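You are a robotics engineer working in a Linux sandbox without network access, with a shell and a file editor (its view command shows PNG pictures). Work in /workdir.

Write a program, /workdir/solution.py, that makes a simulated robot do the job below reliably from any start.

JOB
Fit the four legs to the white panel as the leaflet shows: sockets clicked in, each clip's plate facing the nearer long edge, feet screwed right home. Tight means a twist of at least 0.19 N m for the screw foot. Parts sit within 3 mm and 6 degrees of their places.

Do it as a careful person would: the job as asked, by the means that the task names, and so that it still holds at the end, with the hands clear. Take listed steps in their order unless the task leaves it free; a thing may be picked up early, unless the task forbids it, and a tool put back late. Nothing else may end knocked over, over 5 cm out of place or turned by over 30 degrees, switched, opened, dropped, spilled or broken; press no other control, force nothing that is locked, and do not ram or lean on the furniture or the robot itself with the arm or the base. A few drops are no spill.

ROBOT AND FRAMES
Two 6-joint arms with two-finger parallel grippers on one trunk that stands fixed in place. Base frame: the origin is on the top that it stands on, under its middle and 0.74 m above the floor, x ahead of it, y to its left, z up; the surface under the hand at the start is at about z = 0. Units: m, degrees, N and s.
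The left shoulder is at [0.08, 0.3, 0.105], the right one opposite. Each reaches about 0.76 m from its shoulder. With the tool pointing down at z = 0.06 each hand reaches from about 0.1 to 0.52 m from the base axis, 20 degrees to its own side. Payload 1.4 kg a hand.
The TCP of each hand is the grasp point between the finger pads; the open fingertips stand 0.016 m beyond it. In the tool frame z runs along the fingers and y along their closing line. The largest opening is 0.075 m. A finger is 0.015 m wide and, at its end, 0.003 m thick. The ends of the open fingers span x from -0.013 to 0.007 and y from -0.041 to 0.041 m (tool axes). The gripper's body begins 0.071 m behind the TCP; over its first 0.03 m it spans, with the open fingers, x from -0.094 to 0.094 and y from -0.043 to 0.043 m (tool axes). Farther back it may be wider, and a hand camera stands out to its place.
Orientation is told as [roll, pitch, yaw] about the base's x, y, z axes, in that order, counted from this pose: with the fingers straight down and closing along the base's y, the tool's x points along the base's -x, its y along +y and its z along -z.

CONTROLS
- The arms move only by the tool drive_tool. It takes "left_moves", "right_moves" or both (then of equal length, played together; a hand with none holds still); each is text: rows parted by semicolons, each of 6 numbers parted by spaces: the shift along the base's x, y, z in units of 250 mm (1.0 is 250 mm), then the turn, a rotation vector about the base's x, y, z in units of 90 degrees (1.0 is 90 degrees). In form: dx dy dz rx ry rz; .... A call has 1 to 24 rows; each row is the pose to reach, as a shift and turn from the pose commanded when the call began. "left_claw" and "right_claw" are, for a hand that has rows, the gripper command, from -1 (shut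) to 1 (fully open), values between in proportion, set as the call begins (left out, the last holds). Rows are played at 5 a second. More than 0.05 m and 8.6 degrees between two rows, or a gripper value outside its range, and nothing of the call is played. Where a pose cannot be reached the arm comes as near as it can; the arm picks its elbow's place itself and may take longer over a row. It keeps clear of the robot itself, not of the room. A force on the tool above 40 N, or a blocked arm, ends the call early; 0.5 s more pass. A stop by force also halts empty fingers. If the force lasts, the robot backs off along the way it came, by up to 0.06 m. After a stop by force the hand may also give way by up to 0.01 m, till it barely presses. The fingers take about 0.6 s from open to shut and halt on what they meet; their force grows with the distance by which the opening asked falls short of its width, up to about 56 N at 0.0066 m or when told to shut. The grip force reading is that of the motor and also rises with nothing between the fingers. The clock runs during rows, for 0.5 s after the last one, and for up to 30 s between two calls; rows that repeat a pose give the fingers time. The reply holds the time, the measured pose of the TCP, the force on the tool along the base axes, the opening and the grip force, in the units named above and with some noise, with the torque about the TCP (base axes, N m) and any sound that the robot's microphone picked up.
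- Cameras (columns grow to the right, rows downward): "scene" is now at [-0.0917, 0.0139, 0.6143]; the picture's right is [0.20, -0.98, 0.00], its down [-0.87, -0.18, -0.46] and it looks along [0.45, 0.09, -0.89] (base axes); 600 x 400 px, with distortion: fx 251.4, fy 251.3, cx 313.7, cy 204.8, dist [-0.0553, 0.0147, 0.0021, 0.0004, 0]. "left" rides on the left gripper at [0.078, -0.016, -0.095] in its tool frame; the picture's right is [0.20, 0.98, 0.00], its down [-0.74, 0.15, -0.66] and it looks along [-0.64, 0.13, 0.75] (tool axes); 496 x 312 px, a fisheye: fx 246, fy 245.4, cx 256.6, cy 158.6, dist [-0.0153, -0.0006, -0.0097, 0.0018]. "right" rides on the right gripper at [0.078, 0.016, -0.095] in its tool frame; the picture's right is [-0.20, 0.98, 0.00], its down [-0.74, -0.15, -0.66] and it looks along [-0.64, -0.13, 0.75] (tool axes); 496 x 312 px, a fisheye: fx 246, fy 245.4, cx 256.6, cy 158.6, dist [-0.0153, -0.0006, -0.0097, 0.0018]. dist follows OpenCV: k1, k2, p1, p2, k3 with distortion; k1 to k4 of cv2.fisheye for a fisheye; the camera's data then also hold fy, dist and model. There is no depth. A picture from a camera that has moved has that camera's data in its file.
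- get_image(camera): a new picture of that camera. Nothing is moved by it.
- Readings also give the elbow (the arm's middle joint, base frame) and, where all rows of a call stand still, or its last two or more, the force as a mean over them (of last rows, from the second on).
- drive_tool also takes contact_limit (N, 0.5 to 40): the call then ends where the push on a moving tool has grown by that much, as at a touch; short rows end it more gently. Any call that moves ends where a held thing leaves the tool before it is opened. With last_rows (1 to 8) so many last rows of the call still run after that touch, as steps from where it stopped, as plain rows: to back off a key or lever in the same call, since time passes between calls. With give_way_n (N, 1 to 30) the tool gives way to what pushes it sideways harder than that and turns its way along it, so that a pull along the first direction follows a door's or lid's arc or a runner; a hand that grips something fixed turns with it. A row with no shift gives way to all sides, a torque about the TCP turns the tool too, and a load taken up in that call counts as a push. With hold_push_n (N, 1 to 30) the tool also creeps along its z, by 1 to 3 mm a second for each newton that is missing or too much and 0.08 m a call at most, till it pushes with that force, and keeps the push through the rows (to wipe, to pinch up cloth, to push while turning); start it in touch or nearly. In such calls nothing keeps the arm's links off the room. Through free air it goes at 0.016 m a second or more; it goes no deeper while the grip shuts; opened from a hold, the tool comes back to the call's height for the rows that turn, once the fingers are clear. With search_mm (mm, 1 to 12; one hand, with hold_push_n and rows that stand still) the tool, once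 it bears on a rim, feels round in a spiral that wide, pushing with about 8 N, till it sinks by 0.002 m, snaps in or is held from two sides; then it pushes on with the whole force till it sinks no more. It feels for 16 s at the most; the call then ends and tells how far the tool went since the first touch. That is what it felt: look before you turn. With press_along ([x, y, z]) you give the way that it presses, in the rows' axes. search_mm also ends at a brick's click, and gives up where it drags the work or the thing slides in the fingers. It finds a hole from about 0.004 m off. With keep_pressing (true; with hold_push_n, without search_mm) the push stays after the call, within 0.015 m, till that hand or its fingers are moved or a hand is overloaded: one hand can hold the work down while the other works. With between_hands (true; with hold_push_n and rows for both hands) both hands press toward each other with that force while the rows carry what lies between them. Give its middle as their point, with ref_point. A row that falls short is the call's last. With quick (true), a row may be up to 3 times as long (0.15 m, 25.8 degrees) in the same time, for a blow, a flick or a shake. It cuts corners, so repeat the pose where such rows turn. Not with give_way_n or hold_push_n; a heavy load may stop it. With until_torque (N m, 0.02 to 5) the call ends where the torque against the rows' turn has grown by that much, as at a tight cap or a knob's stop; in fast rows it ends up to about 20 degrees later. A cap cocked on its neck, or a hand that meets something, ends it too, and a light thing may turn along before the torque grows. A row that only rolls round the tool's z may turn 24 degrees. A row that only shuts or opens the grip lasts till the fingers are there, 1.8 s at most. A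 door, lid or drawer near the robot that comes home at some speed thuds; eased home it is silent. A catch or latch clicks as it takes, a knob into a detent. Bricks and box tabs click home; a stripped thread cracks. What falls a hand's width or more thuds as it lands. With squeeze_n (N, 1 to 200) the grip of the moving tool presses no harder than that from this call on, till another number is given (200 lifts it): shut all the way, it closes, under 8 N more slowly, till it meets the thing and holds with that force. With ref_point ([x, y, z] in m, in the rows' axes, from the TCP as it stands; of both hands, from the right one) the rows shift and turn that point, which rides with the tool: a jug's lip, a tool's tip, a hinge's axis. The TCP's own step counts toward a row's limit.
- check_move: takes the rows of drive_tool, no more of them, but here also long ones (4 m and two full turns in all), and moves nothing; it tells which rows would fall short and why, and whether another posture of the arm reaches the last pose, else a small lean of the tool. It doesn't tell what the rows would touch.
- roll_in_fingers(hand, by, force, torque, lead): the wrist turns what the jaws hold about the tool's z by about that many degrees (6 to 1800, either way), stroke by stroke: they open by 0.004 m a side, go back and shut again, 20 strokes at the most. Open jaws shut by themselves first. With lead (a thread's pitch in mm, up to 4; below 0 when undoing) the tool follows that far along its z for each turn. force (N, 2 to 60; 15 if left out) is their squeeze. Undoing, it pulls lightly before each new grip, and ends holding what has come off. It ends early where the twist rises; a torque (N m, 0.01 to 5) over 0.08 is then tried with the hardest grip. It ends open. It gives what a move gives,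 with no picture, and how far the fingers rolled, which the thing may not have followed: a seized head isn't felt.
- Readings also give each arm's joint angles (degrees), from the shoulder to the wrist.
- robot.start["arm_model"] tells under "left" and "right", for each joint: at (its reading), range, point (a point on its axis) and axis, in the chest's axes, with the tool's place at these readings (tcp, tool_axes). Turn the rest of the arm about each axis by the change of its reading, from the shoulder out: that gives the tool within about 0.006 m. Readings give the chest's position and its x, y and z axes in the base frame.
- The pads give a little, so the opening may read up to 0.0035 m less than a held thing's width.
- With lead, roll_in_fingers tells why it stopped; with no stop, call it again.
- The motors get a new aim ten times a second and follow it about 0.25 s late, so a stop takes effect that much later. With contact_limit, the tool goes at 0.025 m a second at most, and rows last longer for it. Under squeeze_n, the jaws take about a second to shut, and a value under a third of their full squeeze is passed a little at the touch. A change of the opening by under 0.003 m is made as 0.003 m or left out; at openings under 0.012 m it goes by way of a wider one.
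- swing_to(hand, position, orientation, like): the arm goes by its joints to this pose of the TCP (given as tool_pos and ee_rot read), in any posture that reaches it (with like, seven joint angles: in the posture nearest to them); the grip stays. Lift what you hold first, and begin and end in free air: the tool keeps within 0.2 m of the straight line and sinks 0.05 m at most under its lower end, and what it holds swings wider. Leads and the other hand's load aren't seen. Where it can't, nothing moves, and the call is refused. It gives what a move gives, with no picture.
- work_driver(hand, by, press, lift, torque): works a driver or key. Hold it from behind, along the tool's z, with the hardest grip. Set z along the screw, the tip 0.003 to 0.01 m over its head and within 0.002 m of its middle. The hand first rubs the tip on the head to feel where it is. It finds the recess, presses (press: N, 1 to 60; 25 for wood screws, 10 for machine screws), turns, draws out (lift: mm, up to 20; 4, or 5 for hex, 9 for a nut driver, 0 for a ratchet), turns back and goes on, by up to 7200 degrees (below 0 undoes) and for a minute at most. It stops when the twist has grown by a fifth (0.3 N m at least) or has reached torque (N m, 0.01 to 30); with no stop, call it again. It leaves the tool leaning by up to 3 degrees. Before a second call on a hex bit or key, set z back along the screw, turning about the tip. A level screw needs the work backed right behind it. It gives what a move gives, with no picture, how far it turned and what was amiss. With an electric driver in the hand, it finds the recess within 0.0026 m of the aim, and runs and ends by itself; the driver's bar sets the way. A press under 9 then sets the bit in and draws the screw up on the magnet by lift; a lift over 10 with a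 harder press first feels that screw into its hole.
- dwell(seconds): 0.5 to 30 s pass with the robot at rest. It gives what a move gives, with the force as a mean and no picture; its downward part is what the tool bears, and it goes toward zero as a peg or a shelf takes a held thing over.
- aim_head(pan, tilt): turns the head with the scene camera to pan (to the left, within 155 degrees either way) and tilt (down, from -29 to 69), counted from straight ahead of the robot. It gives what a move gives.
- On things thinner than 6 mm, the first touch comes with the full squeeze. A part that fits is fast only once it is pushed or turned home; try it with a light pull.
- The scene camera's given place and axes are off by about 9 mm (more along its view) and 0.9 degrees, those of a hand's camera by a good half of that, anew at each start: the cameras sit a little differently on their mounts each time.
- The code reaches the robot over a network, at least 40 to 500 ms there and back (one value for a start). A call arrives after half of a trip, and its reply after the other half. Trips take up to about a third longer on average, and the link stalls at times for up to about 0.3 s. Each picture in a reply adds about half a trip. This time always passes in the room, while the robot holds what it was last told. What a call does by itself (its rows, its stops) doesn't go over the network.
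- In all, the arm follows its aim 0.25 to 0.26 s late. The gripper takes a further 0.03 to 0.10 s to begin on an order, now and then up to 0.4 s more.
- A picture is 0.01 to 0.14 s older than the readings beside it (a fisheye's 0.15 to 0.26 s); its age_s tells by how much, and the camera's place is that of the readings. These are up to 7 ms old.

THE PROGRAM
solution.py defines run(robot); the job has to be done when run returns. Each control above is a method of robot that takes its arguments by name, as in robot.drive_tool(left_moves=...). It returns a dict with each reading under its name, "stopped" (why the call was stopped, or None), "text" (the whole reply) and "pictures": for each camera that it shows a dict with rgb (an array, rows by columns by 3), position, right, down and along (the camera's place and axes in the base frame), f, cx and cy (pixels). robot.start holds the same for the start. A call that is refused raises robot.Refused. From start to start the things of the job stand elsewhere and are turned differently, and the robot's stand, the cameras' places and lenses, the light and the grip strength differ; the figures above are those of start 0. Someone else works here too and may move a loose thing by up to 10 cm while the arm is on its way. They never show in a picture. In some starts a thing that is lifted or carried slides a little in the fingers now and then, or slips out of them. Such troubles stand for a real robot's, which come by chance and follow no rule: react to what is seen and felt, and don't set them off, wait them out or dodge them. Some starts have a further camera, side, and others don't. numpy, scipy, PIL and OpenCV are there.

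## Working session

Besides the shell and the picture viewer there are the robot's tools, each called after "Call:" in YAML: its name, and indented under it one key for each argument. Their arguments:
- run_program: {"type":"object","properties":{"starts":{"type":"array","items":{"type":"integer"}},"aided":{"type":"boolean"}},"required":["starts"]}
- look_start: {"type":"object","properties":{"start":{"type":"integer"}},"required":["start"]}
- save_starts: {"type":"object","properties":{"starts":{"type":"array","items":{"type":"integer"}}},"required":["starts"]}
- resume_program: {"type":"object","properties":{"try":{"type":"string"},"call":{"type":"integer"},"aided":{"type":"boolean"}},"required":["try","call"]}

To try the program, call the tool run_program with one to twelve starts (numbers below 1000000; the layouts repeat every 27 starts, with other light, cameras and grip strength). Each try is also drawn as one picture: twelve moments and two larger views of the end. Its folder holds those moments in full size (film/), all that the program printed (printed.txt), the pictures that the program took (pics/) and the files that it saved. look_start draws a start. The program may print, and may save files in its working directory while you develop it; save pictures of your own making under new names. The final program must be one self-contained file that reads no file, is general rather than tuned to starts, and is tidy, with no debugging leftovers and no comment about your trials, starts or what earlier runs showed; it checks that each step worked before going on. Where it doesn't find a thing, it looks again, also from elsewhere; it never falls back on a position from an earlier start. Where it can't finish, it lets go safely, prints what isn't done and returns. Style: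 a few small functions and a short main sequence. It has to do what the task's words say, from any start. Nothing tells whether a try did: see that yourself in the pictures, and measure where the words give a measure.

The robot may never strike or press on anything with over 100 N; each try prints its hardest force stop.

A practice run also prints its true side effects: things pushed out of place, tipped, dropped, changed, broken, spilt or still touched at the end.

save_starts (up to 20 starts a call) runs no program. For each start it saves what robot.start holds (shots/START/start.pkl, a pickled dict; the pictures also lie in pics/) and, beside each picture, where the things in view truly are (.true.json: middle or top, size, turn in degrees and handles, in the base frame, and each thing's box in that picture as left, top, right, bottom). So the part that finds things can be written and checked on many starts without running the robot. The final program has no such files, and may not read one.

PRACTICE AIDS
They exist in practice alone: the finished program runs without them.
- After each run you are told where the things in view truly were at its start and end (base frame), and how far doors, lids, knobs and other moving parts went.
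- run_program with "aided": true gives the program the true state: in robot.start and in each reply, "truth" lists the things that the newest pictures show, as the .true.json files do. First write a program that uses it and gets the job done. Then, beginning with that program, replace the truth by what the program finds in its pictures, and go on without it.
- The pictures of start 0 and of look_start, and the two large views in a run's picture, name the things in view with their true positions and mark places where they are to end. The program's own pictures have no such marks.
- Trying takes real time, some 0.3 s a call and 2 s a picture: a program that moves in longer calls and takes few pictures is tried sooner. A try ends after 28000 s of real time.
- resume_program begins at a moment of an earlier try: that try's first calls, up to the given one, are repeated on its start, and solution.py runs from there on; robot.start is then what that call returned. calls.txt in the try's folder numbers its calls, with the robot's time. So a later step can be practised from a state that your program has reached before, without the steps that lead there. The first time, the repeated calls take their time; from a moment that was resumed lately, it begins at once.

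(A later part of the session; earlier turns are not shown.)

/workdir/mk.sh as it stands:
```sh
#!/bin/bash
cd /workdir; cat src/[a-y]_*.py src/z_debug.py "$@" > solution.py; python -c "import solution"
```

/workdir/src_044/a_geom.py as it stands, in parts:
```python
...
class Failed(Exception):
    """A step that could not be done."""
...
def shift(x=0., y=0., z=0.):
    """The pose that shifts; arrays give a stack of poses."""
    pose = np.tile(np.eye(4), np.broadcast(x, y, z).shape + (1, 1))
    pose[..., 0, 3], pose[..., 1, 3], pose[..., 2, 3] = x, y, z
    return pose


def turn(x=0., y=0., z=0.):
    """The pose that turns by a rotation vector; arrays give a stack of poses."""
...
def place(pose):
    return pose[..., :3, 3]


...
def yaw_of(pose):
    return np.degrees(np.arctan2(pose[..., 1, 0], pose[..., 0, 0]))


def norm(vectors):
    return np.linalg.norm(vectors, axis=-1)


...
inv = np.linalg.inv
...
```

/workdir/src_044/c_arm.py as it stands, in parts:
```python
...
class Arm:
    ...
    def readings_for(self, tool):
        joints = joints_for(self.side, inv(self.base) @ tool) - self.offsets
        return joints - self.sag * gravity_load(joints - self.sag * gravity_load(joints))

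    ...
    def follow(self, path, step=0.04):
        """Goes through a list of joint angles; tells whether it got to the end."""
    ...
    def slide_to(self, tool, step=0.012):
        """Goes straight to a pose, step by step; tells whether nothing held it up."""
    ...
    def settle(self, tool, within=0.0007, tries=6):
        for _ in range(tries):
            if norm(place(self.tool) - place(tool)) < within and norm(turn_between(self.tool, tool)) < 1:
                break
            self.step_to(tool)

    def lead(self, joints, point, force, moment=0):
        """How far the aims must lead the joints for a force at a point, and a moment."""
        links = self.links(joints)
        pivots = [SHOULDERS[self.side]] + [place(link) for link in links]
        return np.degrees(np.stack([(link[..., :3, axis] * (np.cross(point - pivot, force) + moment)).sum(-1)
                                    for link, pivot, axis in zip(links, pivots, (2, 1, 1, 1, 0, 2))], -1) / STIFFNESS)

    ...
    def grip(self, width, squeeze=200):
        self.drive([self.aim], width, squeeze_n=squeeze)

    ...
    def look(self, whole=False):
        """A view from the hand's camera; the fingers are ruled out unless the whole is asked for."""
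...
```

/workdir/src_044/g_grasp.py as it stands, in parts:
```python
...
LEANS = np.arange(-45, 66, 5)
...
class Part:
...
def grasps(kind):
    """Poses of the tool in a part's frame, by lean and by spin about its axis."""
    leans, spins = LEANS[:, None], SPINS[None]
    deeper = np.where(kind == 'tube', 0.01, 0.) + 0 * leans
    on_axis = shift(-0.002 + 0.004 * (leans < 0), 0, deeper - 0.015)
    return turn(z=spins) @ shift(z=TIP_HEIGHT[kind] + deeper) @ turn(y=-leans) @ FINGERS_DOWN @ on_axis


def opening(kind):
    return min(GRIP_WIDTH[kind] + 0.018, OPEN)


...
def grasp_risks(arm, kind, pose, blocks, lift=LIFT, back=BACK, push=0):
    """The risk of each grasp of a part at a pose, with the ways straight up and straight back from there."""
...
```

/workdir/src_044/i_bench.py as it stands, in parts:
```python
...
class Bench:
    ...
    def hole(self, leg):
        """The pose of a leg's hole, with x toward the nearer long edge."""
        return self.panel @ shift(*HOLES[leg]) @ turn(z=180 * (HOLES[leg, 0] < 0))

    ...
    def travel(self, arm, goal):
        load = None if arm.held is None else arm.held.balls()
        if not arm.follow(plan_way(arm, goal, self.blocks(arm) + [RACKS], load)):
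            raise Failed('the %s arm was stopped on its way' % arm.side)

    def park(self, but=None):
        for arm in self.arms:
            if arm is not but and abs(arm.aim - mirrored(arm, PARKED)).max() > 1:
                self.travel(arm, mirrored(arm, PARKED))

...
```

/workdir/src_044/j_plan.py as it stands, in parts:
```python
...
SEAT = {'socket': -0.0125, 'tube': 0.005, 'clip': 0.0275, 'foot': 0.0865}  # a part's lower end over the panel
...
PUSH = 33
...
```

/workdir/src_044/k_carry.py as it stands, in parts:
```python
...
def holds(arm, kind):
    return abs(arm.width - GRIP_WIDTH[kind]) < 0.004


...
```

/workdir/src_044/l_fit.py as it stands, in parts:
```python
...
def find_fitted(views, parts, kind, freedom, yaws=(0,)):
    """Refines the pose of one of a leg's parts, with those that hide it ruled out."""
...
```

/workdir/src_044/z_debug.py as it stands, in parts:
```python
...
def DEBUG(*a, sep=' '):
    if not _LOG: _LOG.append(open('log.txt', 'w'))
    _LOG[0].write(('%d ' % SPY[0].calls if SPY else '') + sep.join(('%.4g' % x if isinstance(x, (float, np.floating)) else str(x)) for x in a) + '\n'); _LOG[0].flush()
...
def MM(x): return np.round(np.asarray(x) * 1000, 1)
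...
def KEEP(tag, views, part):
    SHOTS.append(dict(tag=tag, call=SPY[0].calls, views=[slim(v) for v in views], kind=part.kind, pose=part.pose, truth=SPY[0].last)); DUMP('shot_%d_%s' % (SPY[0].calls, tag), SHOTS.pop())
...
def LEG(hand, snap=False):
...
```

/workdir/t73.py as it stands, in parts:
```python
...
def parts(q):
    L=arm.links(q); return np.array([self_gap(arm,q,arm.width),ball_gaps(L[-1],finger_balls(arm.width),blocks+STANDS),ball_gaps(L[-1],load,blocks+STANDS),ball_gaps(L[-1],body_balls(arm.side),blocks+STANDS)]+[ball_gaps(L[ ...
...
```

```bash
cd /workdir; cat src/g_grasp.py src/i_bench.py src/j_plan.py src/y_main.py
```

```text
# ---------------------------------------------------------------- choosing a grasp

GRIP_WIDTH = {'socket': 0.039, 'tube': 0.032, 'clip': 0.041, 'foot': 0.051}
TIP_HEIGHT = {'socket': 0.023, 'tube': 0.075, 'clip': 0.006, 'foot': 0.028}  # of the fingertips on the part
LEANS = np.arange(-45, 66, 5)
SPINS = np.arange(0, 360, 10)
LIFT = 0.045
BACK = 0.05


class Part:
    def __init__(self, kind, pose, origin=None):
        self.kind, self.pose, self.origin = kind, pose, origin

    @property
    def middle(self):
        return place(self.pose @ shift(z=HEIGHT[self.kind] / 2))

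    def blocks(self):
        if self.kind == 'clip':
            x, y, top = place(self.pose @ shift(0.028, 0, 0.018))
            return [block(x, y, top, 0.002, 0.022, yaw=yaw_of(self.pose)),
                    block(*place(self.pose @ shift(z=0.018)), radius=0.021)]
        lean = np.hypot(*self.pose[:2, 2])
        return [block(*place(self.pose @ shift(z=z)) + [0, 0, lean * radius], radius=radius)
                for (_, low), (radius, high), *_ in PROFILES[self.kind] for z in np.arange(high, low, -0.02 / (lean + 0.01))]

    def balls(self):
        ends = apply(self.pose, [[0, 0, min(0.016, HEIGHT[self.kind] / 2)], [0, 0, HEIGHT[self.kind] - 0.012]])
        return balls(*ends, {'clip': 0.034, 'tube': 0.018}.get(self.kind, 0.028), 5)

    def hide_in(self, view, lowest=0):
        for piece in PROFILES[self.kind]:
            view.hide(apply(self.pose, np.vstack([circle(radius, max(z, lowest)) for radius, z in piece])))
        if self.kind == 'clip':
            view.hide(apply(self.pose, box([0.026, 0.03], [-0.022, 0.022], [0, 0.018])))


def grasps(kind):
    """Poses of the tool in a part's frame, by lean and by spin about its axis."""
    leans, spins = LEANS[:, None], SPINS[None]
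    deeper = np.where(kind == 'tube', 0.01, 0.) + 0 * leans
    on_axis = shift(-0.002 + 0.004 * (leans < 0), 0, deeper - 0.015)
    return turn(z=spins) @ shift(z=TIP_HEIGHT[kind] + deeper) @ turn(y=-leans) @ FINGERS_DOWN @ on_axis


def opening(kind):
    return min(GRIP_WIDTH[kind] + 0.018, OPEN)


def backed(tool, by):
    return tool @ shift(z=-by)


def risks(arm, tools, blocks, width, push=0, slack=0):
    """How awkward it is to pass through each list of tool poses, and push at the first; inf where it cannot be done.
    Slack takes so many degrees and millimetres off the margins."""
    joints = arm.readings_for(np.stack(tools))
    able = joint_room(joints).min(0) > 3 - slack
    risk = np.full(able.shape, np.inf)
    if able.any():
        joints = joints[:, able]
        pressing = joints[0] + arm.lead(joints[0], place(tools[0][able]), [0, 0, -push])
        room = np.minimum(joint_room(joints).min(0), joint_room(pressing) + 2)
        free = np.minimum(clearance(arm, joints, blocks, width).min(0), self_gap(arm, pressing, width - 0.018))
        awkward = (joints[0, :, 4] / 50) ** 2 + (joints[0, :, 5] / 100) ** 2 + (np.ptp(joints, axis=0).max(1) / 40) ** 4
        awkward += 2 * (gravity_load(joints[0])[:, 1] < 0.5) + (norm(pressing - joints[0]) / 20) ** 2
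        awkward += 8 * np.exp(-free / 0.004) + 4 * np.exp(-room / 5)
        risk[able] = np.where((free > -0.001 * (1 + slack)) & (room > 3 - slack), awkward, np.inf)
    return risk


def grasp_risks(arm, kind, pose, blocks, lift=LIFT, back=BACK, push=0):
    """The risk of each grasp of a part at a pose, with the ways straight up and straight back from there."""
    tools = pose @ grasps(kind)
    aside = abs((SPINS + 90) % 180 - 90) * (kind == 'clip')  # the fingers must miss both a clip's plate and its gap
    risk = np.full(tools.shape[:2], np.inf)
    tools = tools[:, aside <= 20]
    way = [tools, shift(z=lift / 2) @ tools, shift(z=lift) @ tools] + [backed(tools, back / k) for k in (1, 2) if back]
    risk[:, aside <= 20] = risks(arm, way, blocks, opening(kind), push)
    lowest = apply(pose @ grasps(kind), finger_balls(opening(kind))[:, :3])[..., 2].min(-1)
    dip = min(RACK_TOP, place(pose @ shift(z=TIP_HEIGHT[kind]))[2]) - lowest  # a low finger may meet a rack
    return risk + (aside / 25) ** 2 + ((LEANS[:, None] - 15) / 35) ** 2 + (dip.clip(0) / 0.006) ** 2


def paired(kind, pick, put):
    """The risks of picking a part up and putting it down; a round part may be put down at any spin."""
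    return pick + (put if kind == 'clip' else put.min(1, keepdims=True))


# ---------------------------------------------------------------- what is known of the table

UNSEEN = [block(0.3, 0.1, 0.1, 1, 1), block(0.8, 0.1, 0.28, 0.33, 0.45)]  # room for things not yet looked at
NEAR_LOOK, FAR_LOOK, PARKED = np.array([[0, -20, 100, 84, 0, 90], [0, 0, 85, 70, 0, -90], [50, -20, 100, 80, 0, 0]])
SWEEPS = {'left': (range(-85, 141, 25), range(100, -51, -25)), 'right': (range(-70, 81, 25), range(50, -51, -25))}


def mirrored(arm, joints):
    """A posture of the left arm, for either arm."""
    return joints * [arm.sign, 1, 1, 1, arm.sign, arm.sign]


class Bench:
    """The arms and the things around them. While one arm works, the other is parked."""

    def __init__(self, robot):
        self.robot = robot
        self.arms = [Arm(robot, side) for side in SHOULDERS]
        self.panel, self.fixed, self.surveys = None, UNSEEN, 0
        self.loose, self.legs, self.finished = [], [{} for _ in HOLES], []
        self.vacated = {kind: [] for kind in KINDS}  # where parts stood upright before they were taken
        self.shunned = []  # the camera's places at grasps that went wrong
        self.thread_left = [THREAD for _ in HOLES]  # degrees until each foot is down; None once it is tight

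    def hole(self, leg):
        """The pose of a leg's hole, with x toward the nearer long edge."""
        return self.panel @ shift(*HOLES[leg]) @ turn(z=180 * (HOLES[leg, 0] < 0))

    def parts(self, but=None):
        return [part for parts in [self.loose, *map(dict.values, self.legs)] for part in parts if part is not but]

    def lacking(self, kind):
        return [leg for leg, parts in enumerate(self.legs) if kind not in parts]

    def blocks(self, arm, but=None):
        other_arm = block(0.1, -0.38 * arm.sign, 0.6, 0.05, 0.1, 0.08)
        return self.fixed + [other_arm] + [each for part in self.parts(but) for each in part.blocks()]

    def travel(self, arm, goal):
        load = None if arm.held is None else arm.held.balls()
        if not arm.follow(plan_way(arm, goal, self.blocks(arm) + [RACKS], load)):
            raise Failed('the %s arm was stopped on its way' % arm.side)

    def park(self, but=None):
        for arm in self.arms:
            if arm is not but and abs(arm.aim - mirrored(arm, PARKED)).max() > 1:
                self.travel(arm, mirrored(arm, PARKED))

    def views_from(self, arm, postures):
        self.park(but=arm)
        arm.grip(OPEN)
        views = []
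        for joints in postures:
            self.travel(arm, joints)
            views.append(arm.look())
        return views

    def calibrate(self):
        """Finds the panel and calibrates both arms on it."""
        for arm in self.arms:
            arm.follow([arm.joints + [0, -15, 15, -10, 0, 0]])
        self.park()
        random = np.random.default_rng(1)
        for pan, tilt in (15, 58), (0, 50), (35, 62), (15, 45):
            rough = find_panel(head_view(self.robot, pan, tilt))
            if rough is not None:
                views = {arm: self.views_from(arm, calibration_postures(arm, rough, self.blocks(arm), arm.look(), random))
                         for arm in self.arms}
                self.panel = calibrate(views, rough)
            if self.panel is not None:
                return
        raise Failed('the panel is not to be found')

    def survey(self):
        """Looks over the whole table for the loose parts, each time from other places."""
        views, aside = [], self.surveys * 10 % 25
        self.surveys += 1
        for arm in self.arms:
            postures = np.array([mirrored(arm, look + [swing - aside, 0, 0, 0, 0, 0])
                                 for look, swings in zip((NEAR_LOOK, FAR_LOOK), SWEEPS[arm.side]) for swing in swings])
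            views += self.views_from(arm, postures[clearance(arm, postures, self.blocks(arm)) > 0.02])
        SURVEYED(self, views)
        if self.fixed is UNSEEN:
            self.fixed = panel_blocks(self.panel) + find_leaflet(views, self.panel)
        self.loose = loose_parts(views, self.fixed, [kind for kind in KINDS for _ in self.lacking(kind)])
        DEBUG('survey', *['%s %s' % (part.kind, TRUE(part)) for part in self.loose], sep='\n   ')


# ---------------------------------------------------------------- choosing what to move

KINDS = ('socket', 'tube', 'clip', 'foot')
SEAT = {'socket': -0.0125, 'tube': 0.005, 'clip': 0.0275, 'foot': 0.0865}  # a part's lower end over the panel
ENTRY = {'socket': 0.0125, 'tube': 0.0225, 'clip': 0.0725, 'foot': 0.0135}  # how far it slides to get there
CLIP_LEAD = 5  # screwing the foot home turns the clip back by about so many degrees
OVER = 0.035
PUSH = 33
BETWEEN_ARMS = lattice([0.11, 0.13], np.arange(-0.14, 0.15, 0.02), [0])


def seat_of(bench, kind, leg):
    return bench.hole(leg) @ shift(z=SEAT[kind]) @ turn(z=CLIP_LEAD)


def seat_risks(bench, arm, kind, leg):
    return grasp_risks(arm, kind, seat_of(bench, kind, leg), bench.blocks(arm), ENTRY[kind] + OVER, 0, PUSH * (kind == 'socket'))


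def eye_before(arm, tool):
    return place(backed(tool, BACK) @ arm.mount)


def pick_risks(bench, arm, part):
    """The risk of each grasp of a loose part. The camera should see it, and not from where a grasp went wrong."""
    blocks, eyes = bench.blocks(arm, part), eye_before(arm, part.pose @ grasps(part.kind))
    sight = gaps(np.linspace(np.broadcast_to(part.middle, eyes.shape), eyes, 8)[1:], blocks).min(0)
    risk = grasp_risks(arm, part.kind, part.pose, blocks) + 3 * np.clip(1 - sight / 0.015, 0, 1)
    return risk + sum(4 * np.exp(-(norm(eyes - eye) / 0.05) ** 2) for eye in bench.shunned)


def free_spots(bench, kind):
    """Poses at which a part can be set down to be grasped anew."""
    spots, columns = [], [[x, y, 1, *rest] for x, y, _, *rest in bench.blocks(bench.arms[0])]
    for places, most in (BETWEEN_ARMS, 3), (np.reshape(bench.vacated[kind], (-1, 3)), 6):
        room = gaps(places + [0, 0, 0.2], columns)
        for spot in places[np.argsort(abs(places[:, 1]) / 10 - room.clip(None, 0.07))]:
            if len(spots) < most and gaps(spot + [0, 0, 0.2], columns) > 0.04 and all(norm(spot - other) > 0.05 for other in spots):
                spots.append(spot)
    return [shift(*spot) @ turn(z=yaw) for spot in spots for yaw in (range(0, 360, 30) if kind == 'clip' else [0])]


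def next_move(bench, kind):
    """The safest way to get a part to a leg that lacks it: the arm, the part, the risks of putting it down,
    and either the leg or a spot where it has to be set down on the way."""
    parts = [part for part in bench.loose if part.kind == kind]
    picks = {(arm, part): pick_risks(bench, arm, part) for arm in bench.arms for part in parts}
    seats = [(arm, leg, seat_risks(bench, arm, kind, leg)) for arm in bench.arms for leg in bench.lacking(kind)]
    moves = [(paired(kind, picks[arm, part], put).min(), arm, part, put, leg, None) for arm, leg, put in seats for part in parts]
    if all(move[0] > 5 for move in moves):
        for spot in free_spots(bench, kind):
            there = {arm: grasp_risks(arm, kind, spot, bench.blocks(arm)) for arm in bench.arms}
            onward = 3 + min(paired(kind, there[arm], put).min() for arm, _, put in seats)
            moves += [(paired(kind, pick, there[arm]).min() + onward, arm, part, there[arm], None, spot)
                      for (arm, part), pick in picks.items()]
    risk, *move = min(moves, key=lambda move: move[0], default=[np.inf])
    if risk == np.inf:
        raise Failed('no %s can be got to its place' % kind)
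    DEBUG('move', kind, 'leg', move[3], 'risk', risk, move[0].side, move[1].middle, 'direct' if move[4] is None else place(move[4]))
    return move


# ---------------------------------------------------------------- the job

def free_hands(bench):
    """After a mishap: lifts the hands, and sets down what they hold."""
    for arm in bench.arms:
        if arm.held and holds(arm, arm.held.kind):
            arm.push(0)
            kind, ends = arm.held.kind, held_end(arm) - apply(bench.panel, HOLES)
            on_leg = norm(ends[:, :2]).min() < 0.03
            arm.slide_to(shift(z=max(SEAT[kind] + ENTRY[kind] + OVER - ends[0, 2], 0) if on_leg else 0.01) @ arm.tool)
            set_down(bench, arm, free_spots(bench, kind) + [arm.held.origin])
        elif abs(arm.aim - mirrored(arm, PARKED)).max() > 1:
            arm.follow([arm.joints], 0.01)
            arm.grip(min(arm.width + 0.018, OPEN) if arm.width < 0.048 else OPEN)
            arm.held = None
            arm.slide_to(shift(z=0.03) @ arm.tool)


def attempt(bench, step, *what):
    """Does a step; where it goes wrong, the table is looked over and it is begun anew."""
    for tries in range(6):
        try:
            if tries or bench.fixed is UNSEEN:
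                free_hands(bench)
                bench.survey()
                CHECK(bench)
            return step(bench, *what)
        except (Failed, bench.robot.Refused) as trouble:
            DEBUG('FAILED', trouble)
            if tries == 5:
                raise


def build_legs(bench):
    for kind in KINDS:
        while bench.lacking(kind):
            attempt(bench, add_part, kind)
            CHECK(bench)
            for leg, parts in enumerate(bench.legs):
                if 'foot' in parts and leg not in bench.finished:
                    attempt(bench, screw_home, leg)
                    CHECK(bench)


def give_up(bench, trouble):
    print('Not finished: %s.' % trouble)
    for leg, parts in enumerate(bench.legs):
        if leg not in bench.finished:
            print('Leg %d lacks:' % (leg + 1), ', '.join([kind for kind in KINDS if kind not in parts] + ['screwing home']))
    with contextlib.suppress(Failed, bench.robot.Refused):
        free_hands(bench)
        bench.park()


def run(robot):
    robot = Spy(robot)  # DEBUG
    bench = Bench(robot)
    try:
        bench.calibrate()
        build_legs(bench)
        bench.park()
        print('All four legs are fitted.')
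    except (Failed, robot.Refused) as trouble:
        give_up(bench, trouble)
```

```bash
cd /workdir; cat src/k_carry.py src/l_fit.py src/z_debug.py
```

```text
# ---------------------------------------------------------------- picking up and putting down

def best_grasp(bench, arm, part, put, stay):
    """The tool's pose for a grasp that also suits putting the part down; stay favours the hand's present turn."""
    tools = (part.pose @ grasps(part.kind)).reshape(-1, 4, 4)
    risk = paired(part.kind, pick_risks(bench, arm, part), put).ravel()
    risk += stay * norm(turn_between(arm.tool, tools))
    if risk.min() == np.inf:
        raise Failed('a %s cannot be grasped' % part.kind)
    DEBUG('  grasp lean', LEANS[risk.argmin() // len(SPINS)], 'risk', risk.min(), arm.readings_for(tools[risk.argmin()]).round())
    return tools[risk.argmin()]


def home_in(bench, arm, part, put):
    """Nears a part in stages, finding it anew at each; gives the tool's pose for the grasp."""
    tool, views = best_grasp(bench, arm, part, put, 0), []
    for back in BACK, 0.04, 0.03:
        bench.travel(arm, arm.readings_for(backed(tool, back)))
        views.append(arm.look())
        for other in bench.parts(but=part):
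            other.hide_in(views[-1])
        pose, score = find_part(views, part.kind, part.middle, 0.005 if views[1:] else 0.02)
        DEBUG('  look', score, TRUE(Part(part.kind, pose), True))
        if score < 0.35:
            KEEP('lost', views, part)
            bench.shunned.append(eye_before(arm, tool))
            raise Failed('a %s is no longer where it was' % part.kind)
        part.pose = pose
        tool = best_grasp(bench, arm, part, put, 0.05 * len(views))
    KEEP('pick', views, part)
    return tool


def holds(arm, kind):
    return abs(arm.width - GRIP_WIDTH[kind]) < 0.004


def squared(pose):
    """A part's pose in the tool's frame, once the pads have brought its axis midway between them."""
    pose = turn(*np.degrees(np.cross(pose[:3, 2], pose[:3, 2] * [1, 0, 1]))) @ pose
    return shift(y=-pose[1, 3]) @ pose


def pick(bench, arm, part, put):
    bench.park(but=arm)
    arm.grip(opening(part.kind))
    tool = home_in(bench, arm, part, put)
    bench.shunned.append(eye_before(arm, tool))
    if not (arm.slide_to(backed(tool, 0.03)) and arm.slide_to(tool, 0.01)):
        x, y, z = min(apply(arm.tool, finger_balls(arm.width)[:, :3]), key=lambda point: point[2])
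        if abs(z - RACK_TOP) < 0.007:
            bench.fixed.append(block(x, y, RACK_TOP, radius=0.008))
        DEBUG('  met', x, y, z, arm.force)
        raise Failed('the fingers met something at a %s' % part.kind)
    arm.settle(tool, 0.001)
    before = MM(place(arm.tool) - place(tool))  # DEBUG
    arm.grip(0, 25 if part.kind == 'clip' else 200)
    DEBUG('  shut', before, MM(place(arm.tool) - place(tool)), MM(arm.width))
    if not holds(arm, part.kind):
        raise Failed('the fingers missed a %s' % part.kind)
    bench.shunned.pop()
    bench.loose.remove(part)
    if part.pose[2, 2] > np.cos(np.radians(4)):
        bench.vacated[part.kind].append(place(part.pose))
    arm.held = Part(part.kind, squared(inv(arm.tool) @ part.pose), part.pose)
    arm.slide_to(shift(z=LIFT) @ arm.tool, 0.016)
    look_at_load(arm)


def find_load(view, tool, held):
    """The pose of a held part, which may have slid or swung between the pads."""
    kind, steps = held.kind, np.linspace(-0.008, 0.008, 17)
    slides, guesses = lattice(steps, [0], steps) @ tool[:3, :3].T, []
    for swing in range(-9, 10, 3):
        pose = tool @ shift(z=0.008) @ turn(y=swing) @ shift(z=-0.008) @ held.pose
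        scores = contrast([view], kind, pose, slides, 1) - 0.02 * (norm(slides) / 0.005) ** 2 - 0.01 * (swing / 5) ** 2
        guesses.append((scores.max(), shift(*slides[scores.argmax()]) @ pose))
    poses = [tool @ held.pose] + [pose for _, pose in sorted(guesses, key=lambda guess: -guess[0])[:3]]
    kept, *moved = (refine([view], kind, pose, [0.002] * 3 + [2, 2, 2 * (kind == 'clip')], (2, 2, 1.5)) for pose in poses)
    DEBUG('  fits', kept[1], best(moved)[1])
    return (best(moved) if best(moved)[1] > kept[1] + 0.06 else kept)[0]


def look_at_load(arm):
    """Finds how the held part sits in the fingers; gives the view with that part ruled out."""
    kind = arm.held.kind
    view = arm.look(whole=kind == 'clip')
    if not holds(arm, kind):
        raise Failed('a %s slipped from the fingers' % kind)
    view.mingled = [kind]
    pose = find_load(view, arm.tool, arm.held)
    DEBUG('  load', MM(place(inv(view.tool) @ pose) - place(arm.held.pose)), turn_between(arm.held.pose, inv(view.tool) @ pose).round(1), MM(arm.width), TRUE(Part(kind, pose), True))
    KEEP('load', [view], Part(kind, view.tool @ arm.held.pose))
    arm.held.pose = inv(arm.tool) @ pose
    arm.hide_in(view)
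    Part(kind, pose).hide_in(view)
    return view


def carry_over(bench, arm, targets, height, push=0):
    """Carries the held part to a height over the handiest of some poses; gives that pose, spun as suits the arm."""
    kind = arm.held.kind
    poses = np.concatenate([target @ turn(z=SPINS[:1] if kind == 'clip' else SPINS) for target in targets])
    tools = poses @ inv(arm.held.pose)
    risk = risks(arm, [tools, shift(z=height) @ tools], bench.blocks(arm), opening(kind), push, slack=2)
    goal = arm.readings_for(shift(z=height) @ tools[risk.argmin()])
    DEBUG('  carry risk', risk.min(), goal.round())
    if risk.min() == np.inf:
        raise Failed('a %s cannot be put down as it is held' % kind)
    bench.travel(arm, goal)
    return poses[risk.argmin()]


def let_go(arm, lift):
    """Opens the fingers and lifts the hand; gives the part as it was left."""
    arm.push(0)
    part = Part(arm.held.kind, arm.tool @ arm.held.pose)
    arm.grip(opening(part.kind))
    arm.held, tool = None, arm.tool
    arm.slide_to(shift(z=0.012) @ tool, 0.007)
    arm.slide_to(shift(z=lift) @ tool, 0.02)
    return part


def set_down(bench, arm, spots):
    spot = carry_over(bench, arm, spots, LIFT)
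    look_at_load(arm)
    tool = spot @ inv(arm.held.pose)
    if arm.slide_to(shift(z=0.008) @ tool):
        arm.slide_to(shift(z=-0.004) @ tool, 0.003)
    DEBUG('  down', MM(place(arm.tool) - place(tool)), arm.force)
    if place(arm.tool)[2] - place(tool)[2] > 0.012:
        raise Failed('a %s cannot be set down' % arm.held.kind)
    bench.loose.append(let_go(arm, LIFT))


# ---------------------------------------------------------------- fitting a part

UNDER = {'tube': 'socket', 'clip': 'tube', 'foot': 'tube'}
CAPTURE = {'socket': 0.0012, 'tube': 0.0013, 'clip': 0.0007, 'foot': 0.0016}  # how far off a part still goes in
SPOTS = lattice(*[np.linspace(-0.009, 0.009, 61)] * 2, [0])


def find_fitted(views, parts, kind, freedom, yaws=(0,)):
    """Refines the pose of one of a leg's parts, with those that hide it ruled out."""
    views = [copy.copy(view) for view in views]
    for view in views:
        view.free, view.mingled = view.free.copy(), ['clip']
        for other in parts.values():
            if other.kind != kind and (other.kind, kind) not in (('socket', 'clip'), ('tube', 'foot')):
                other.hide_in(view, 0.025 * (kind == 'clip' and other.kind == 'tube'))
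    return best(refine(views, kind, parts[kind].pose @ turn(z=yaw), freedom) for yaw in yaws)


def mouth_shift(bench, view, kind, leg):
    """How far from its expected place the view shows what the part goes into."""
    if kind == 'socket':
        expected, mouth = bench.panel, HOLES[leg]
        pose, score = refine([view], 'panel', expected, [0.002] * 3 + [0.4] * 3)
    else:
        expected, mouth = bench.hole(leg) @ shift(z=SEAT[UNDER[kind]]), [0, 0, HEIGHT[UNDER[kind]]]
        pose, score = find_fitted([view], bench.legs[leg], UNDER[kind], [0.0015] * 3 + [0.5 if kind == 'tube' else 1.5] * 2 + [0])
        DEBUG('  under', TRUE(Part(UNDER[kind], pose), True))
    DEBUG('  mouth', score, MM((apply(pose, [mouth]) - apply(expected, [mouth]))[0]))
    return (apply(pose, [mouth]) - apply(expected, [mouth]))[0] * (score > 0.25)


def held_end(arm):
    return place(arm.tool @ arm.held.pose)


def click_in(arm, mouth):
    """Presses the socket down harder and harder, unless it stands on the rim; tells whether it clicked home."""
    clicks = arm.clicks
    for force in 10, 18, 24, 30, PUSH, PUSH + 3:
        pushed = arm.push(force)
        DEBUG('    push', force, MM(held_end(arm) - mouth), arm.force)
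        if arm.clicks > clicks or not pushed or force > 10 and held_end(arm)[2] > mouth[2] - 0.002:
            break
    arm.push(force / 2)
    arm.push(3)
    return arm.clicks > clicks


def hop(arm, mouth, hover):
    """Lowers the held part from just above a mouth; tells whether it went in."""
    tool = mouth @ inv(arm.held.pose)
    arm.slide_to(shift(z=hover) @ tool, 0.008)
    arm.settle(shift(z=hover) @ tool, 0.0006, 3)
    if arm.held.kind != 'socket':
        return arm.slide_to(shift(z=-0.01) @ tool, 0.003)
    arm.slide_to(shift(z=-0.005) @ tool, 0.003)
    return click_in(arm, place(mouth))


def feel_in(bench, arm, leg, seat):
    """Gets the held part past the mouth. Where it lands on the rim, it is tried at the spot that is then the
    likeliest, with a new look now and then. Gives the seat as it was felt."""
    kind, untried = arm.held.kind, np.ones(len(SPOTS))
    mouth = shift(z=ENTRY[kind]) @ seat
    for _ in range(8):
        seen, hover = mouth_shift(bench, look_at_load(arm), kind, leg), 0.005
        for _ in range(4):
            odds = untried / (1 + (norm((SPOTS - seen)[:, :2]) / 0.002) ** 2) ** 2
            spot = SPOTS[ndimage.gaussian_filter(odds.reshape(61, 61), 2.5).argmax()] + seen * [0, 0, 1]
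            went, landed = hop(arm, shift(*spot) @ mouth, hover), held_end(arm) - place(mouth)
            DEBUG('   hop', MM(spot)[:2], went, MM(landed), arm.force)
            if went:
                return shift(*landed[:2], seen[2]) @ seat
            for tried, weight in (landed, 0.9), (spot, 0.4):
                untried *= 1 - weight * np.exp(-(norm((SPOTS - tried)[:, :2]) / CAPTURE[kind]) ** 4)
            hover = np.clip(landed[2] - seen[2] + 0.0035, 0.002, 0.012)
            arm.push(0)
        arm.slide_to(shift(z=0.012) @ arm.tool, 0.008)
        arm.slide_to(shift(z=OVER) @ mouth @ inv(arm.held.pose))
        untried **= 0.75
    raise Failed('a %s does not go into its place' % kind)


def lower(arm, tool):
    """Slides the held part down to its seat, easing off where it binds; gives the distance that is left."""
    for _ in range(3):
        if arm.slide_to(shift(z=0.003) @ tool, 0.008):
            arm.slide_to(shift(z=-0.003) @ tool, 0.003)
            break
        DEBUG('  binds', MM(place(arm.tool) - place(tool)), arm.force)
        arm.push(0)
        tool = shift(*(place(arm.tool) - place(tool))[:2]) @ tool
    DEBUG('  seated', MM(place(arm.tool) - place(tool)), arm.force)
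    return place(arm.tool)[2] - place(tool)[2]


def fit(bench, arm, leg):
    """Puts the held part onto a leg, and checks that it stays there."""
    kind = arm.held.kind
    seat = carry_over(bench, arm, [seat_of(bench, kind, leg)], ENTRY[kind] + OVER, PUSH * (kind == 'socket'))
    tool = feel_in(bench, arm, leg, seat) @ inv(arm.held.pose)
    short = 0 if kind == 'socket' else lower(arm, tool)
    if short > (0.05 if kind == 'clip' else 0.005):  # a clip that is let go slides down the rest of its tube
        raise Failed('a %s sticks on the way to its place' % kind)
    let_go(arm, ENTRY[kind] + OVER - short)
    parts = dict(bench.legs[leg], **{kind: Part(kind, seat)})
    if kind != 'clip':  # a clip shows better from the side, when its foot is screwed in
        view = arm.look()
        pose, score = find_fitted([view], parts, kind, [0.0015] * 3 + [1, 1, 0])
        DEBUG('  fitted', score, MM(place(pose) - place(seat)), turn_between(seat, pose).round(1), TRUE(Part(kind, pose), True))
        KEEP('fitted%d' % leg, [view], parts[kind])
        if score < 0.3:
            raise Failed('a %s has not stayed in its place' % kind)
    bench.legs[leg] = parts


def add_part(bench, kind):
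    """Gets a part to a leg, setting it down on the way where one grasp will not do."""
    for _ in range(3):
        arm, part, put, leg, spot = next_move(bench, kind)
        pick(bench, arm, part, put)
        if spot is None:
            return fit(bench, arm, leg)
        set_down(bench, arm, [spot])
    raise Failed('no %s can be got to its place' % kind)


import pickle, time
np.set_printoptions(precision=4, suppress=True, linewidth=200)
_LOG = []; SPY = []
KIND = {'leg socket': 'socket', 'leg tube': 'tube', 'plinth clip': 'clip', 'screw foot': 'foot'}
def DEBUG(*a, sep=' '):
    if not _LOG: _LOG.append(open('log.txt', 'w'))
    _LOG[0].write(('%d ' % SPY[0].calls if SPY else '') + sep.join(('%.4g' % x if isinstance(x, (float, np.floating)) else str(x)) for x in a) + '\n'); _LOG[0].flush()
def DUMP(name, thing):
    pickle.dump(thing, open(name + '.pkl', 'wb'))
def slim(v): return dict(v.__dict__, rgb=None, free=None)
class Spy:
    """counts calls and keeps the newest truth"""
    def __init__(s, robot): s.r = robot; s.start = robot.start; s.Refused = robot.Refused; s.truth = []; s.last = []; s.calls = 0; s.pics = 0; s.note(robot.start); SPY[:] = [s]
    def note(s, r):
        for t in r.get('truth') or []:
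            s.truth = [u for u in s.truth if not (u['name'] == t['name'] and norm(np.subtract(u['centre'], t['centre'])) < 0.03)] + [t]
        s.last = r.get('truth') or s.last
    def __getattr__(s, k):
        def f(**a):
            if s.calls > 3600: raise RuntimeError('too many calls')
            s.calls += 1; r = getattr(s.r, k)(**a); s.note(r)
            heard = [l for l in r['text'].split('\n') if l.startswith('heard')]
            heard += [l[:150] for l in r['text'].split('\n') if 'out of reach' in l]
            if r['stopped'] or heard: DEBUG('!!', k, r['stopped'] or '', *heard)
            return r
        return f
_TR = []
def TRACE(arm, rows):
    if not _TR: _TR.append(open('trace.txt', 'w'))
    _TR[0].write(' '.join('%.4f' % v for v in [SPY[0].calls, arm.sign, rows, bool(arm.reply['stopped']), arm.width, *arm.aim, *arm.joints, *arm.force, *arm.torque, *place(arm.tool)]) + '\n'); _TR[0].flush()
def MM(x): return np.round(np.asarray(x) * 1000, 1)
def TRUE(part, newest=False):
    c = place(part.pose @ shift(0.0065 * (part.kind == 'clip'), 0, HEIGHT[part.kind] / 2)); tilt = np.degrees(np.arccos(min(1, part.pose[2, 2])))
    out = '%s tilt %.0f' % (c.round(3), tilt) + (' yaw %.1f' % yaw_of(part.pose) if part.kind == 'clip' else '')
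    ts = [t for t in (SPY[0].last if newest else SPY[0].truth) if t['name'] in KIND and (not newest or KIND[t['name']] == part.kind)] if SPY else []
    if not ts: return out
    t = min(ts, key=lambda t: norm(t['centre'] - c) + 0.03 * (KIND[t['name']] != part.kind))
    return out + ' | %s off %s tilt %d yaw %d' % (KIND[t['name']] if KIND[t['name']] != part.kind else 'ok', MM(c - t['centre']).round().astype(int), t['tilt'], (t['yaw'] + (90 if part.kind == 'clip' else 180)) % 360 - 180 + (0 if part.kind != 'clip' else 0) if part.kind != 'clip' else (t['yaw'] + 90) % 360 - 180)
def state_of(bench):
    return dict({k: v for k, v in bench.__dict__.items() if k not in ('robot', 'arms', 'loose', 'legs')}, loose=[(p.kind, p.pose) for p in bench.loose], legs=[{k: p.pose for k, p in leg.items()} for leg in bench.legs],
                arms=[{k: v for k, v in a.__dict__.items() if k not in ('robot', 'reply', 'held')} for a in bench.arms], calls=SPY[0].calls if SPY else 0)
def SURVEYED(bench, views): DUMP('survey_%d' % SPY[0].calls, dict(state_of(bench), views=[slim(v) for v in views], truth=SPY[0].truth))
def CHECK(bench):
    bench.arms[0].drive([bench.arms[0].aim]); DEBUG('CHECKPOINT'); DUMP('state_%d' % SPY[0].calls, state_of(bench))
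SHOTS = []
def KEEP(tag, views, part):
    SHOTS.append(dict(tag=tag, call=SPY[0].calls, views=[slim(v) for v in views], kind=part.kind, pose=part.pose, truth=SPY[0].last)); DUMP('shot_%d_%s' % (SPY[0].calls, tag), SHOTS.pop())
def restore(bench, st):
    bench.__dict__.update({k: v for k, v in st.items() if k not in ('arms', 'loose', 'legs', 'calls', 'views', 'truth')})
    bench.loose = [Part(*p) for p in st['loose']]; bench.legs = [{k: Part(k, p) for k, p in leg.items()} for leg in st['legs']]
    for a, d in zip(bench.arms, st['arms']): a.__dict__.update(d)
    if SPY: SPY[0].calls = st['calls']
    return bench
def LEG(hand, snap=False):
    if snap and SPY[0].last: SPY[0].get_image(camera=hand.arm.side)
    out = {}
    for t in SPY[0].last:
        if t['name'] in KIND and norm((t['centre'] - place(hand.hole))[:2]) < 0.03: out[KIND[t['name']]] = t
    s = ' '.join('%s %.0f/%d' % (k[0], (t['yaw'] + 270 * (k == 'clip') - yaw_of(hand.hole) * (k == 'clip') + 180) % 360 - 180, t['tilt']) for k, t in sorted(out.items()))
    if 'foot' in out and 'tube' in out: s += ' z %.3f rel %d' % (out['foot']['centre'][2], (out['foot']['yaw'] - out['tube']['yaw']) % 360)
    return s
```

```bash
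cd /workdir; cat x22.py; cat t73.py; cat xs.py
```

```text
def go(self, end, push=0, tilt=0, step=0.04):
    feet = self.foot(np.linspace(self.angle, end, 2 + int(abs(end - self.angle) / 10))[1:], tilt)
    joints, self.angle = self.arm.readings_for(feet @ self.grasp), end
    force, moment = [[W[0] * (tilt > 0), 0, -push], [0, W[1] * (tilt > 0), 0]] @ (self.hole @ turn(z=self.yaw))[:3, :3].T
    if not self.arm.follow(joints + self.give + self.arm.lead(joints, place(feet @ shift(z=0.031)), force, moment), step):
        raise Failed('the hand was stopped while it turned a foot')
Twister.go = go
W = [0, 0]
@guarded
def run(robot):
    bench = resumed(robot, '044', STATE); leg = LEGNO
    hand = Twister(bench, leg)
    arm, half = hand.arm, hand.half
    bench.park(but=arm)
    arm.grip(opening('foot'))
    bench.travel(arm, arm.readings_for(hand.above))
    arm.slide_to(hand.foot(0) @ hand.grasp)
    arm.look()
    while bench.thread_left[leg] > 0:
        hand.stroke([half, -half], 18)
        bench.thread_left[leg] -= 2 * half - 7
    print(LEG(hand, True))
    for push, tilt, W[0], W[1] in PLAN:
        F = []
        hand.twist = lambda: (F.append(arm.force), Twister.twist(hand))[1]
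        try:
            t = hand.stroke(np.linspace(20, -20, 10), push, tilt)
            print(push, tilt, W, 'twist %.3f' % np.mean(t[3:]), np.round(np.array(t) * 100).astype(int), 'F', np.mean(F, 0).round(1), open('log.txt').read().split(']')[-1].strip(), '|', LEG(hand, True)[:40])
        except Failed as e:
            print(push, tilt, 'FAILED', e, F, LEG(hand, True)); hand.give = 0; arm.grip(opening('foot'))
from t67 import *
b=bench_of('runs/044_start312/state_1354.pkl'); arm=b.arms[0]
T=np.loadtxt('runs/044_start312/trace.txt'); r=T[T[:,0]<=1375][-1]; arm.joints=arm.aim=r[11:17]; arm.width=r[4]
part=min(b.loose,key=lambda p:norm(p.middle-[-0.02,0.12,0.02])); b.loose.remove(part)
arm.held=Part('foot',inv(arm.tool)@shift(z=0.045)@part.pose); load=arm.held.balls(); blocks=b.blocks(arm)+[RACKS]
def parts(q):
    L=arm.links(q); return np.array([self_gap(arm,q,arm.width),ball_gaps(L[-1],finger_balls(arm.width),blocks+STANDS),ball_gaps(L[-1],load,blocks+STANDS),ball_gaps(L[-1],body_balls(arm.side),blocks+STANDS)]+[ball_gaps(L[k],l,blocks+STANDS[:1]) for k,l in ARM_BALLS.items()]).T
if __name__=='__main__':
    print(arm.joints); q=np.linspace(arm.joints,[-79,2,112,34,2,1],9); print(np.c_[parts(q),place(arm.true_tool(q))].round(3))
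    q=arm.readings_for(shift(z=np.arange(0,.2,.03))@arm.tool); print(np.c_[parts(q),q].round(3))

def resumed(robot, run, state, anchor=True):
    import os
    here = os.getcwd().split('_start')[-1].split('_')[0]
    spy = Spy(robot); spy.start = dict(spy.start, pictures=pickle.load(open('/workdir/shots/0/start.pkl', 'rb'))['pictures'])
    bench = restore(Bench(spy), pickle.load(open('/workdir/runs/%s_start%s/state_%d.pkl' % (run, here, state), 'rb')))
    if int(run) <= 38:
        import glob
        D = pickle.load(open(sorted(glob.glob('/workdir/runs/%s_start%s/survey_*.pkl' % (run, here)))[0], 'rb'))
        for arm in bench.arms:
            V = [d for d in D['views'] if (d['on_tool'][1, 3] < 0) == (arm.side == 'left')]
            Rs = [(given_pose(d['lens']) @ inv(d['on_tool']))[:3, :3] for d in V]
            x = np.linalg.lstsq(np.vstack([np.c_[R, np.eye(3)] for R in Rs]), np.concatenate([R @ place(d['on_tool']) for R, d in zip(Rs, V)]), rcond=None)[0]
            M = V[0]['on_tool'].copy(); M[:3, 3] = x[:3]
            arm.mount = M @ arm.mount; arm.base = shift(*x[3:]) @ arm.base
    for arm in bench.arms:
        r = arm.read(SPY[0].start)
        if anchor and abs(arm.joints - arm.aim).max() > 2:
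            arm.anchor()
    return bench
def guarded(f):
    def run(robot):
        import traceback
        try: f(robot)
        except Exception as e: DEBUG('CRASH', traceback.format_exc()[-900:]); print('CRASH', repr(e))
    return run
```

```bash
cd /workdir; cat > src/m_screw.py <<'EOF'
# ---------------------------------------------------------------- screwing a foot home

HOME = 0.0775  # the lower end of a foot that is home, over the panel
THREAD = 1150  # degrees that run a foot down, with some to spare
TIGHT = 0.19 + 0.03  # as the wrist feels it, with its own friction
AMPLY_TIGHT = 0.25


class Twister:
    """A hand at a leg's foot. The tube stands loose in its socket, and only friction keeps it from turning along:
    pressing down is enough to run the foot in, and for the last twist the tube is also wedged over toward the clip's
    plate. Tipped over the other way, it takes the clip along."""

    def __init__(self, bench, leg):
        self.hole, self.parts = bench.hole(leg), bench.legs[leg]
        self.angle = self.give = self.yaw = 0
        entry = np.searchsorted(LEANS, np.maximum(LEANS, 15))  # an upright hand cannot rise far near the shoulder
        choices = []
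        for arm in bench.arms:
            blocks = bench.blocks(arm, self.parts['foot'])
            entering, turning, *wedging = (grasp_risks(arm, 'foot', self.foot(0, tilt), blocks, lift, 0, push) for
                                           tilt, lift, push in ((0, 0.035, 0), (0, 0, 18), (6, 0, 36), (-6, 0, 10)))
            for half in 3, 4, 5, 6:
                risk = np.max([entering[entry], ndimage.maximum_filter1d(turning, 2 * half + 1, mode='wrap'),
                               *ndimage.maximum_filter1d(wedging, 5, mode='wrap')], 0) + 24 / half
                choices.append((risk.min(), arm, 10 * half, *np.unravel_index(risk.argmin(), risk.shape)))
        risk, self.arm, self.half, lean, spin = min(choices, key=lambda choice: choice[0])
        if risk == np.inf:
            raise Failed('a foot cannot be turned')
        self.grasp = grasps('foot')[lean, spin]
        self.above = shift(z=0.035) @ self.foot(0) @ grasps('foot')[entry[lean], spin]
        DEBUG('screw leg', leg, 'risk', risk - 240 / self.half, self.arm.side, 'half', self.half, 'lean', LEANS[lean], self.arm.readings_for(self.foot(0) @ self.grasp).round())

    def foot(self, angles, tilt=0):
        """The foot's pose with the tube tipped over its lower edge, toward the clip's plate."""
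        edge = turn(z=self.yaw) @ shift(0.016 * np.sign(tilt), 0, SEAT['tube'])
        return self.hole @ edge @ turn(y=tilt) @ inv(edge) @ shift(z=HOME - 0.0015) @ turn(z=angles)

    def go(self, end, push=0, tilt=0, wedge=0, step=0.04):
        """Turns the hand about the leg, pushing the foot down and wedging it aside with some forces."""
        feet = self.foot(np.linspace(self.angle, end, 2 + int(abs(end - self.angle) / 10))[1:], tilt)
        joints, self.angle = self.arm.readings_for(feet @ self.grasp), end
        force, moment = [[wedge, 0, -push], [0, 0.02 * wedge, 0]] @ (self.hole @ turn(z=self.yaw))[:3, :3].T
        if not self.arm.follow(joints + self.give + self.arm.lead(joints, place(feet @ shift(z=0.031)), force, moment), step):
            raise Failed('the hand was stopped while it turned a foot')

    def twist(self):
        """The twist that the hand feels about the foot."""
        cap = place(self.arm.tool @ inv(self.grasp) @ shift(z=0.031))
        return (self.arm.torque + np.cross(place(self.arm.tool) - cap, self.arm.force))[2]

    def take(self, angle, push):
        """Grips the foot with the hand turned by an angle, and presses on it."""
        self.go(angle)
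        self.arm.settle(self.foot(angle) @ self.grasp, 0.0015, 2)
        self.arm.grip(0)
        if not holds(self.arm, 'foot'):
            raise Failed('the fingers missed a foot')
        self.go(angle, push, step=0.015)

    def tip(self, push, tilt, wedge=0):
        self.give = self.arm.joints - self.arm.readings_for(self.foot(self.angle) @ self.grasp)
        self.go(self.angle, push, tilt, wedge, 0.005)

    def release(self):
        """Lets go; a leg that was tipped is first pressed straight into the panel again."""
        if np.any(self.give):
            self.go(self.angle, 28, step=0.01)
            DEBUG('   pressed', self.arm.force)
        self.give = 0
        self.go(self.angle, 2, step=0.015)
        self.arm.grip(opening('foot'))

    def run_down(self):
        """One stroke; gives the degrees that the foot went."""
        self.take(self.half, 18)
        self.go(-self.half, 18)
        DEBUG('   stroke', self.twist(), self.arm.force, MM(place(self.arm.tool) - place(self.foot(self.angle) @ self.grasp)))
        self.release()
        return 2 * self.half - 7

    def tighten(self, wedge):
        """One stroke against the thread's end; gives the twist that the foot stood."""
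        push, twists = PUSH, []
        self.take(22, 26)
        self.tip(push, 6, wedge)
        for angle in range(18, -23, -4):
            push = np.clip(push + 0.6 * (PUSH - norm(self.arm.force)), 25, 42)
            self.go(angle, push, 6, wedge)
            twists.append(self.twist())
            if sum(twists[-6:]) / 6 > AMPLY_TIGHT:
                break
        DEBUG('   tighten', wedge, push, np.mean(twists[-6:]), np.round(twists, 2), self.arm.force, MM(place(self.arm.tool) - place(self.foot(self.angle, 6) @ self.grasp)), LEG(self, True))
        self.release()
        return np.mean(twists[-6:])

    def find_clip(self):
        """Looks from both sides how far the clip's plate faces askew."""
        views = []
        for angle in sorted([-self.half, self.half], key=lambda angle: abs(angle - self.angle)):
            self.go(angle)
            views.append(self.arm.look())
        pose, score = find_fitted(views, self.parts, 'clip', [0.0015] * 3 + [1, 1, 6], range(-24, 13, 6))
        if score < 0.36:
            pose, score = find_fitted(views, self.parts, 'clip', [0.0015] * 3 + [1, 1, 6], range(-177, 180, 6))
        DEBUG('  clip', score, yaw_of(inv(self.hole) @ pose), MM(place(pose) - place(self.parts['clip'].pose)), LEG(self))
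        KEEP('clip', views, Part('clip', pose))
        if score < 0.25:
            raise Failed('a clip is not to be seen on its leg')
        self.yaw = yaw_of(inv(self.hole) @ pose)

    def straighten_clip(self):
        """Turns the clip to face the edge, tipping the tube farther as long as the clip does not follow."""
        tilt = -5.5
        self.find_clip()
        for _ in range(8):
            if abs(self.yaw) < 2.5:
                break
            askew, start = self.yaw, np.clip(self.yaw / 2, -20, 20)
            self.take(start, 8.5)
            self.tip(10, tilt)
            self.go(-start, 10, tilt)
            DEBUG('   turn', start, tilt, self.twist(), self.arm.force, LEG(self, True))
            self.release()
            self.find_clip()
            tilt = max(tilt - 0.4 * ((askew - self.yaw) / start < 0.8), -7.1)


def screw_home(bench, leg):
    """Runs a foot down, tightens it, and turns the clip to face the edge."""
    hand = Twister(bench, leg)
    arm, twists = hand.arm, [0]
    bench.park(but=arm)
    arm.grip(opening('foot'))
    bench.travel(arm, arm.readings_for(hand.above))
    if not arm.slide_to(hand.foot(0) @ hand.grasp):
        raise Failed('the fingers met something at a foot')
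    for wedge in 9, 10.5, 12, 13.5:
        if bench.thread_left[leg] is not None and twists[-1] < AMPLY_TIGHT:
            while bench.thread_left[leg] > 0:
                bench.thread_left[leg] -= hand.run_down()
            twists.append(hand.tighten(wedge))
            bench.thread_left[leg] = 200 * (twists[-1] < 0.1)
    if twists[1:] and max(twists) < TIGHT:
        raise Failed('a foot does not come tight')
    bench.thread_left[leg] = None
    hand.parts['foot'].pose = hand.hole @ shift(z=HOME)
    hand.straighten_clip()
    hand.go(0)
    arm.slide_to(hand.above)
    if abs(hand.yaw) > 4.5:
        raise Failed('a clip stays askew')
    bench.finished.append(leg)


EOF
./mk.sh; cat t67.py | head -30; ls shots | head -80; cat t69.py
```

```text
from t60 import *
import glob, sys
from multiprocessing import Pool
def bench_of(f):
    D=pickle.load(open(f,'rb')); b=Bench(R0); m=[a.mount for a in b.arms]; restore(b,D)
    if 'given_mount' not in D['arms'][0]:
        for a,M in zip(b.arms,m): a.mount=M
    return b
def trial(args):
    f,kind,seed=args; b=bench_of(f); rng=np.random.default_rng(seed)
    keep=[p for p in b.loose if p.kind==kind]; keep=keep[seed%len(keep)]
    for k in KINDS[:KINDS.index(kind)+1]:
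        for leg in range(4):
            if k!=kind or leg!=seed//4%4: b.legs[leg][k]=Part(k,seat_of(b,k,leg))
        b.loose=[p for p in b.loose if p.kind!=k]
    for _ in range(100):
        c=keep.middle+circle(rng.uniform(.05,.1),count=360)[rng.integers(360)]; c[2]={'foot':.019,'tube':.016}[kind]
        p=Part(kind,shift(*c)@turn(*circle(TIPPED[kind],count=360)[rng.integers(360)])@shift(z=-HEIGHT[kind]/2))
        if gaps(p.balls()[:,:3]*[1,1,0]+[0,0,.015],b.blocks(b.arms[0])[:len(b.fixed)]+[e for q in b.parts() for e in q.blocks()]+STANDS).min()>0.0149 and gaps(c*[1,1,0]+[0,0,.04],STANDS)>0.025: break
    b.loose.append(p); log=[]; S.DEBUG=lambda *a,**k: log.append(a)
    try: m=next_move(b,kind); return log[0][5],m[4] is None,c
    except Failed: return np.inf,False,c
if __name__=='__main__':
    fs=[sorted(glob.glob(d+'/state_*.pkl'),key=lambda p:int(p.split('_')[-1][:-4]))[0] for d in sorted(glob.glob('runs/038_start*')) if '296' not in d]
    for kind in sys.argv[1:]:
        R=Pool(2).map(trial,[(f,kind,9*s+i) for i,f in enumerate(fs) for s in range(7)])
        r=np.array([x[0] for x in R]); print(kind,'n',len(r),'inf',np.isinf(r).sum(),'direct',sum(x[1] for x in R),np.percentile(r[np.isfinite(r)],[25,50,75,90]).round(1) if np.isfinite(r).any() else '')
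        print([x[2][:2].round(2).tolist() for x in R if x[0]==np.inf][:20])
0
1
10
11
12
13
14
15
16
17
18
19
2
20
21
22
23
24
25
26
27
28
3
4
5
54
6
7
8
9
import glob,re,sys
for d in sorted(glob.glob(f'runs/{sys.argv[1]}_start*')):
    out=''
    for l in open(d+'/log.txt'):
        if 'screw leg' in l:
            w=l.split(); out+='\n%s S%s %s lean%s:'%(d.split('start')[1],w[3],w[6][0],w[10])
        m=re.search(r'stroke (\S+) (\S+) (2[57]) (\S+) \[(.*?)\] \[(.*?)\].* s (\S+)/(\d+) t .* rel (\d+)',l)
        if m:
            v=[int(round(100*float(x))) for x in m[5].split()]
            out+=(' |%s %d r%s'%(m[4],sum(v[1:])/3,m[9]) if m[3]=='25' else ' %s r%s s%s'%('/'.join(map(str,v)),m[9],m[7]))
        m=re.search(r'  clip \S+ (\S+)',l)
        if m and ' site ' not in l and l[0]!=' ': out+=' c%d'%round(float(m[1]))
    print(out[1:])
```

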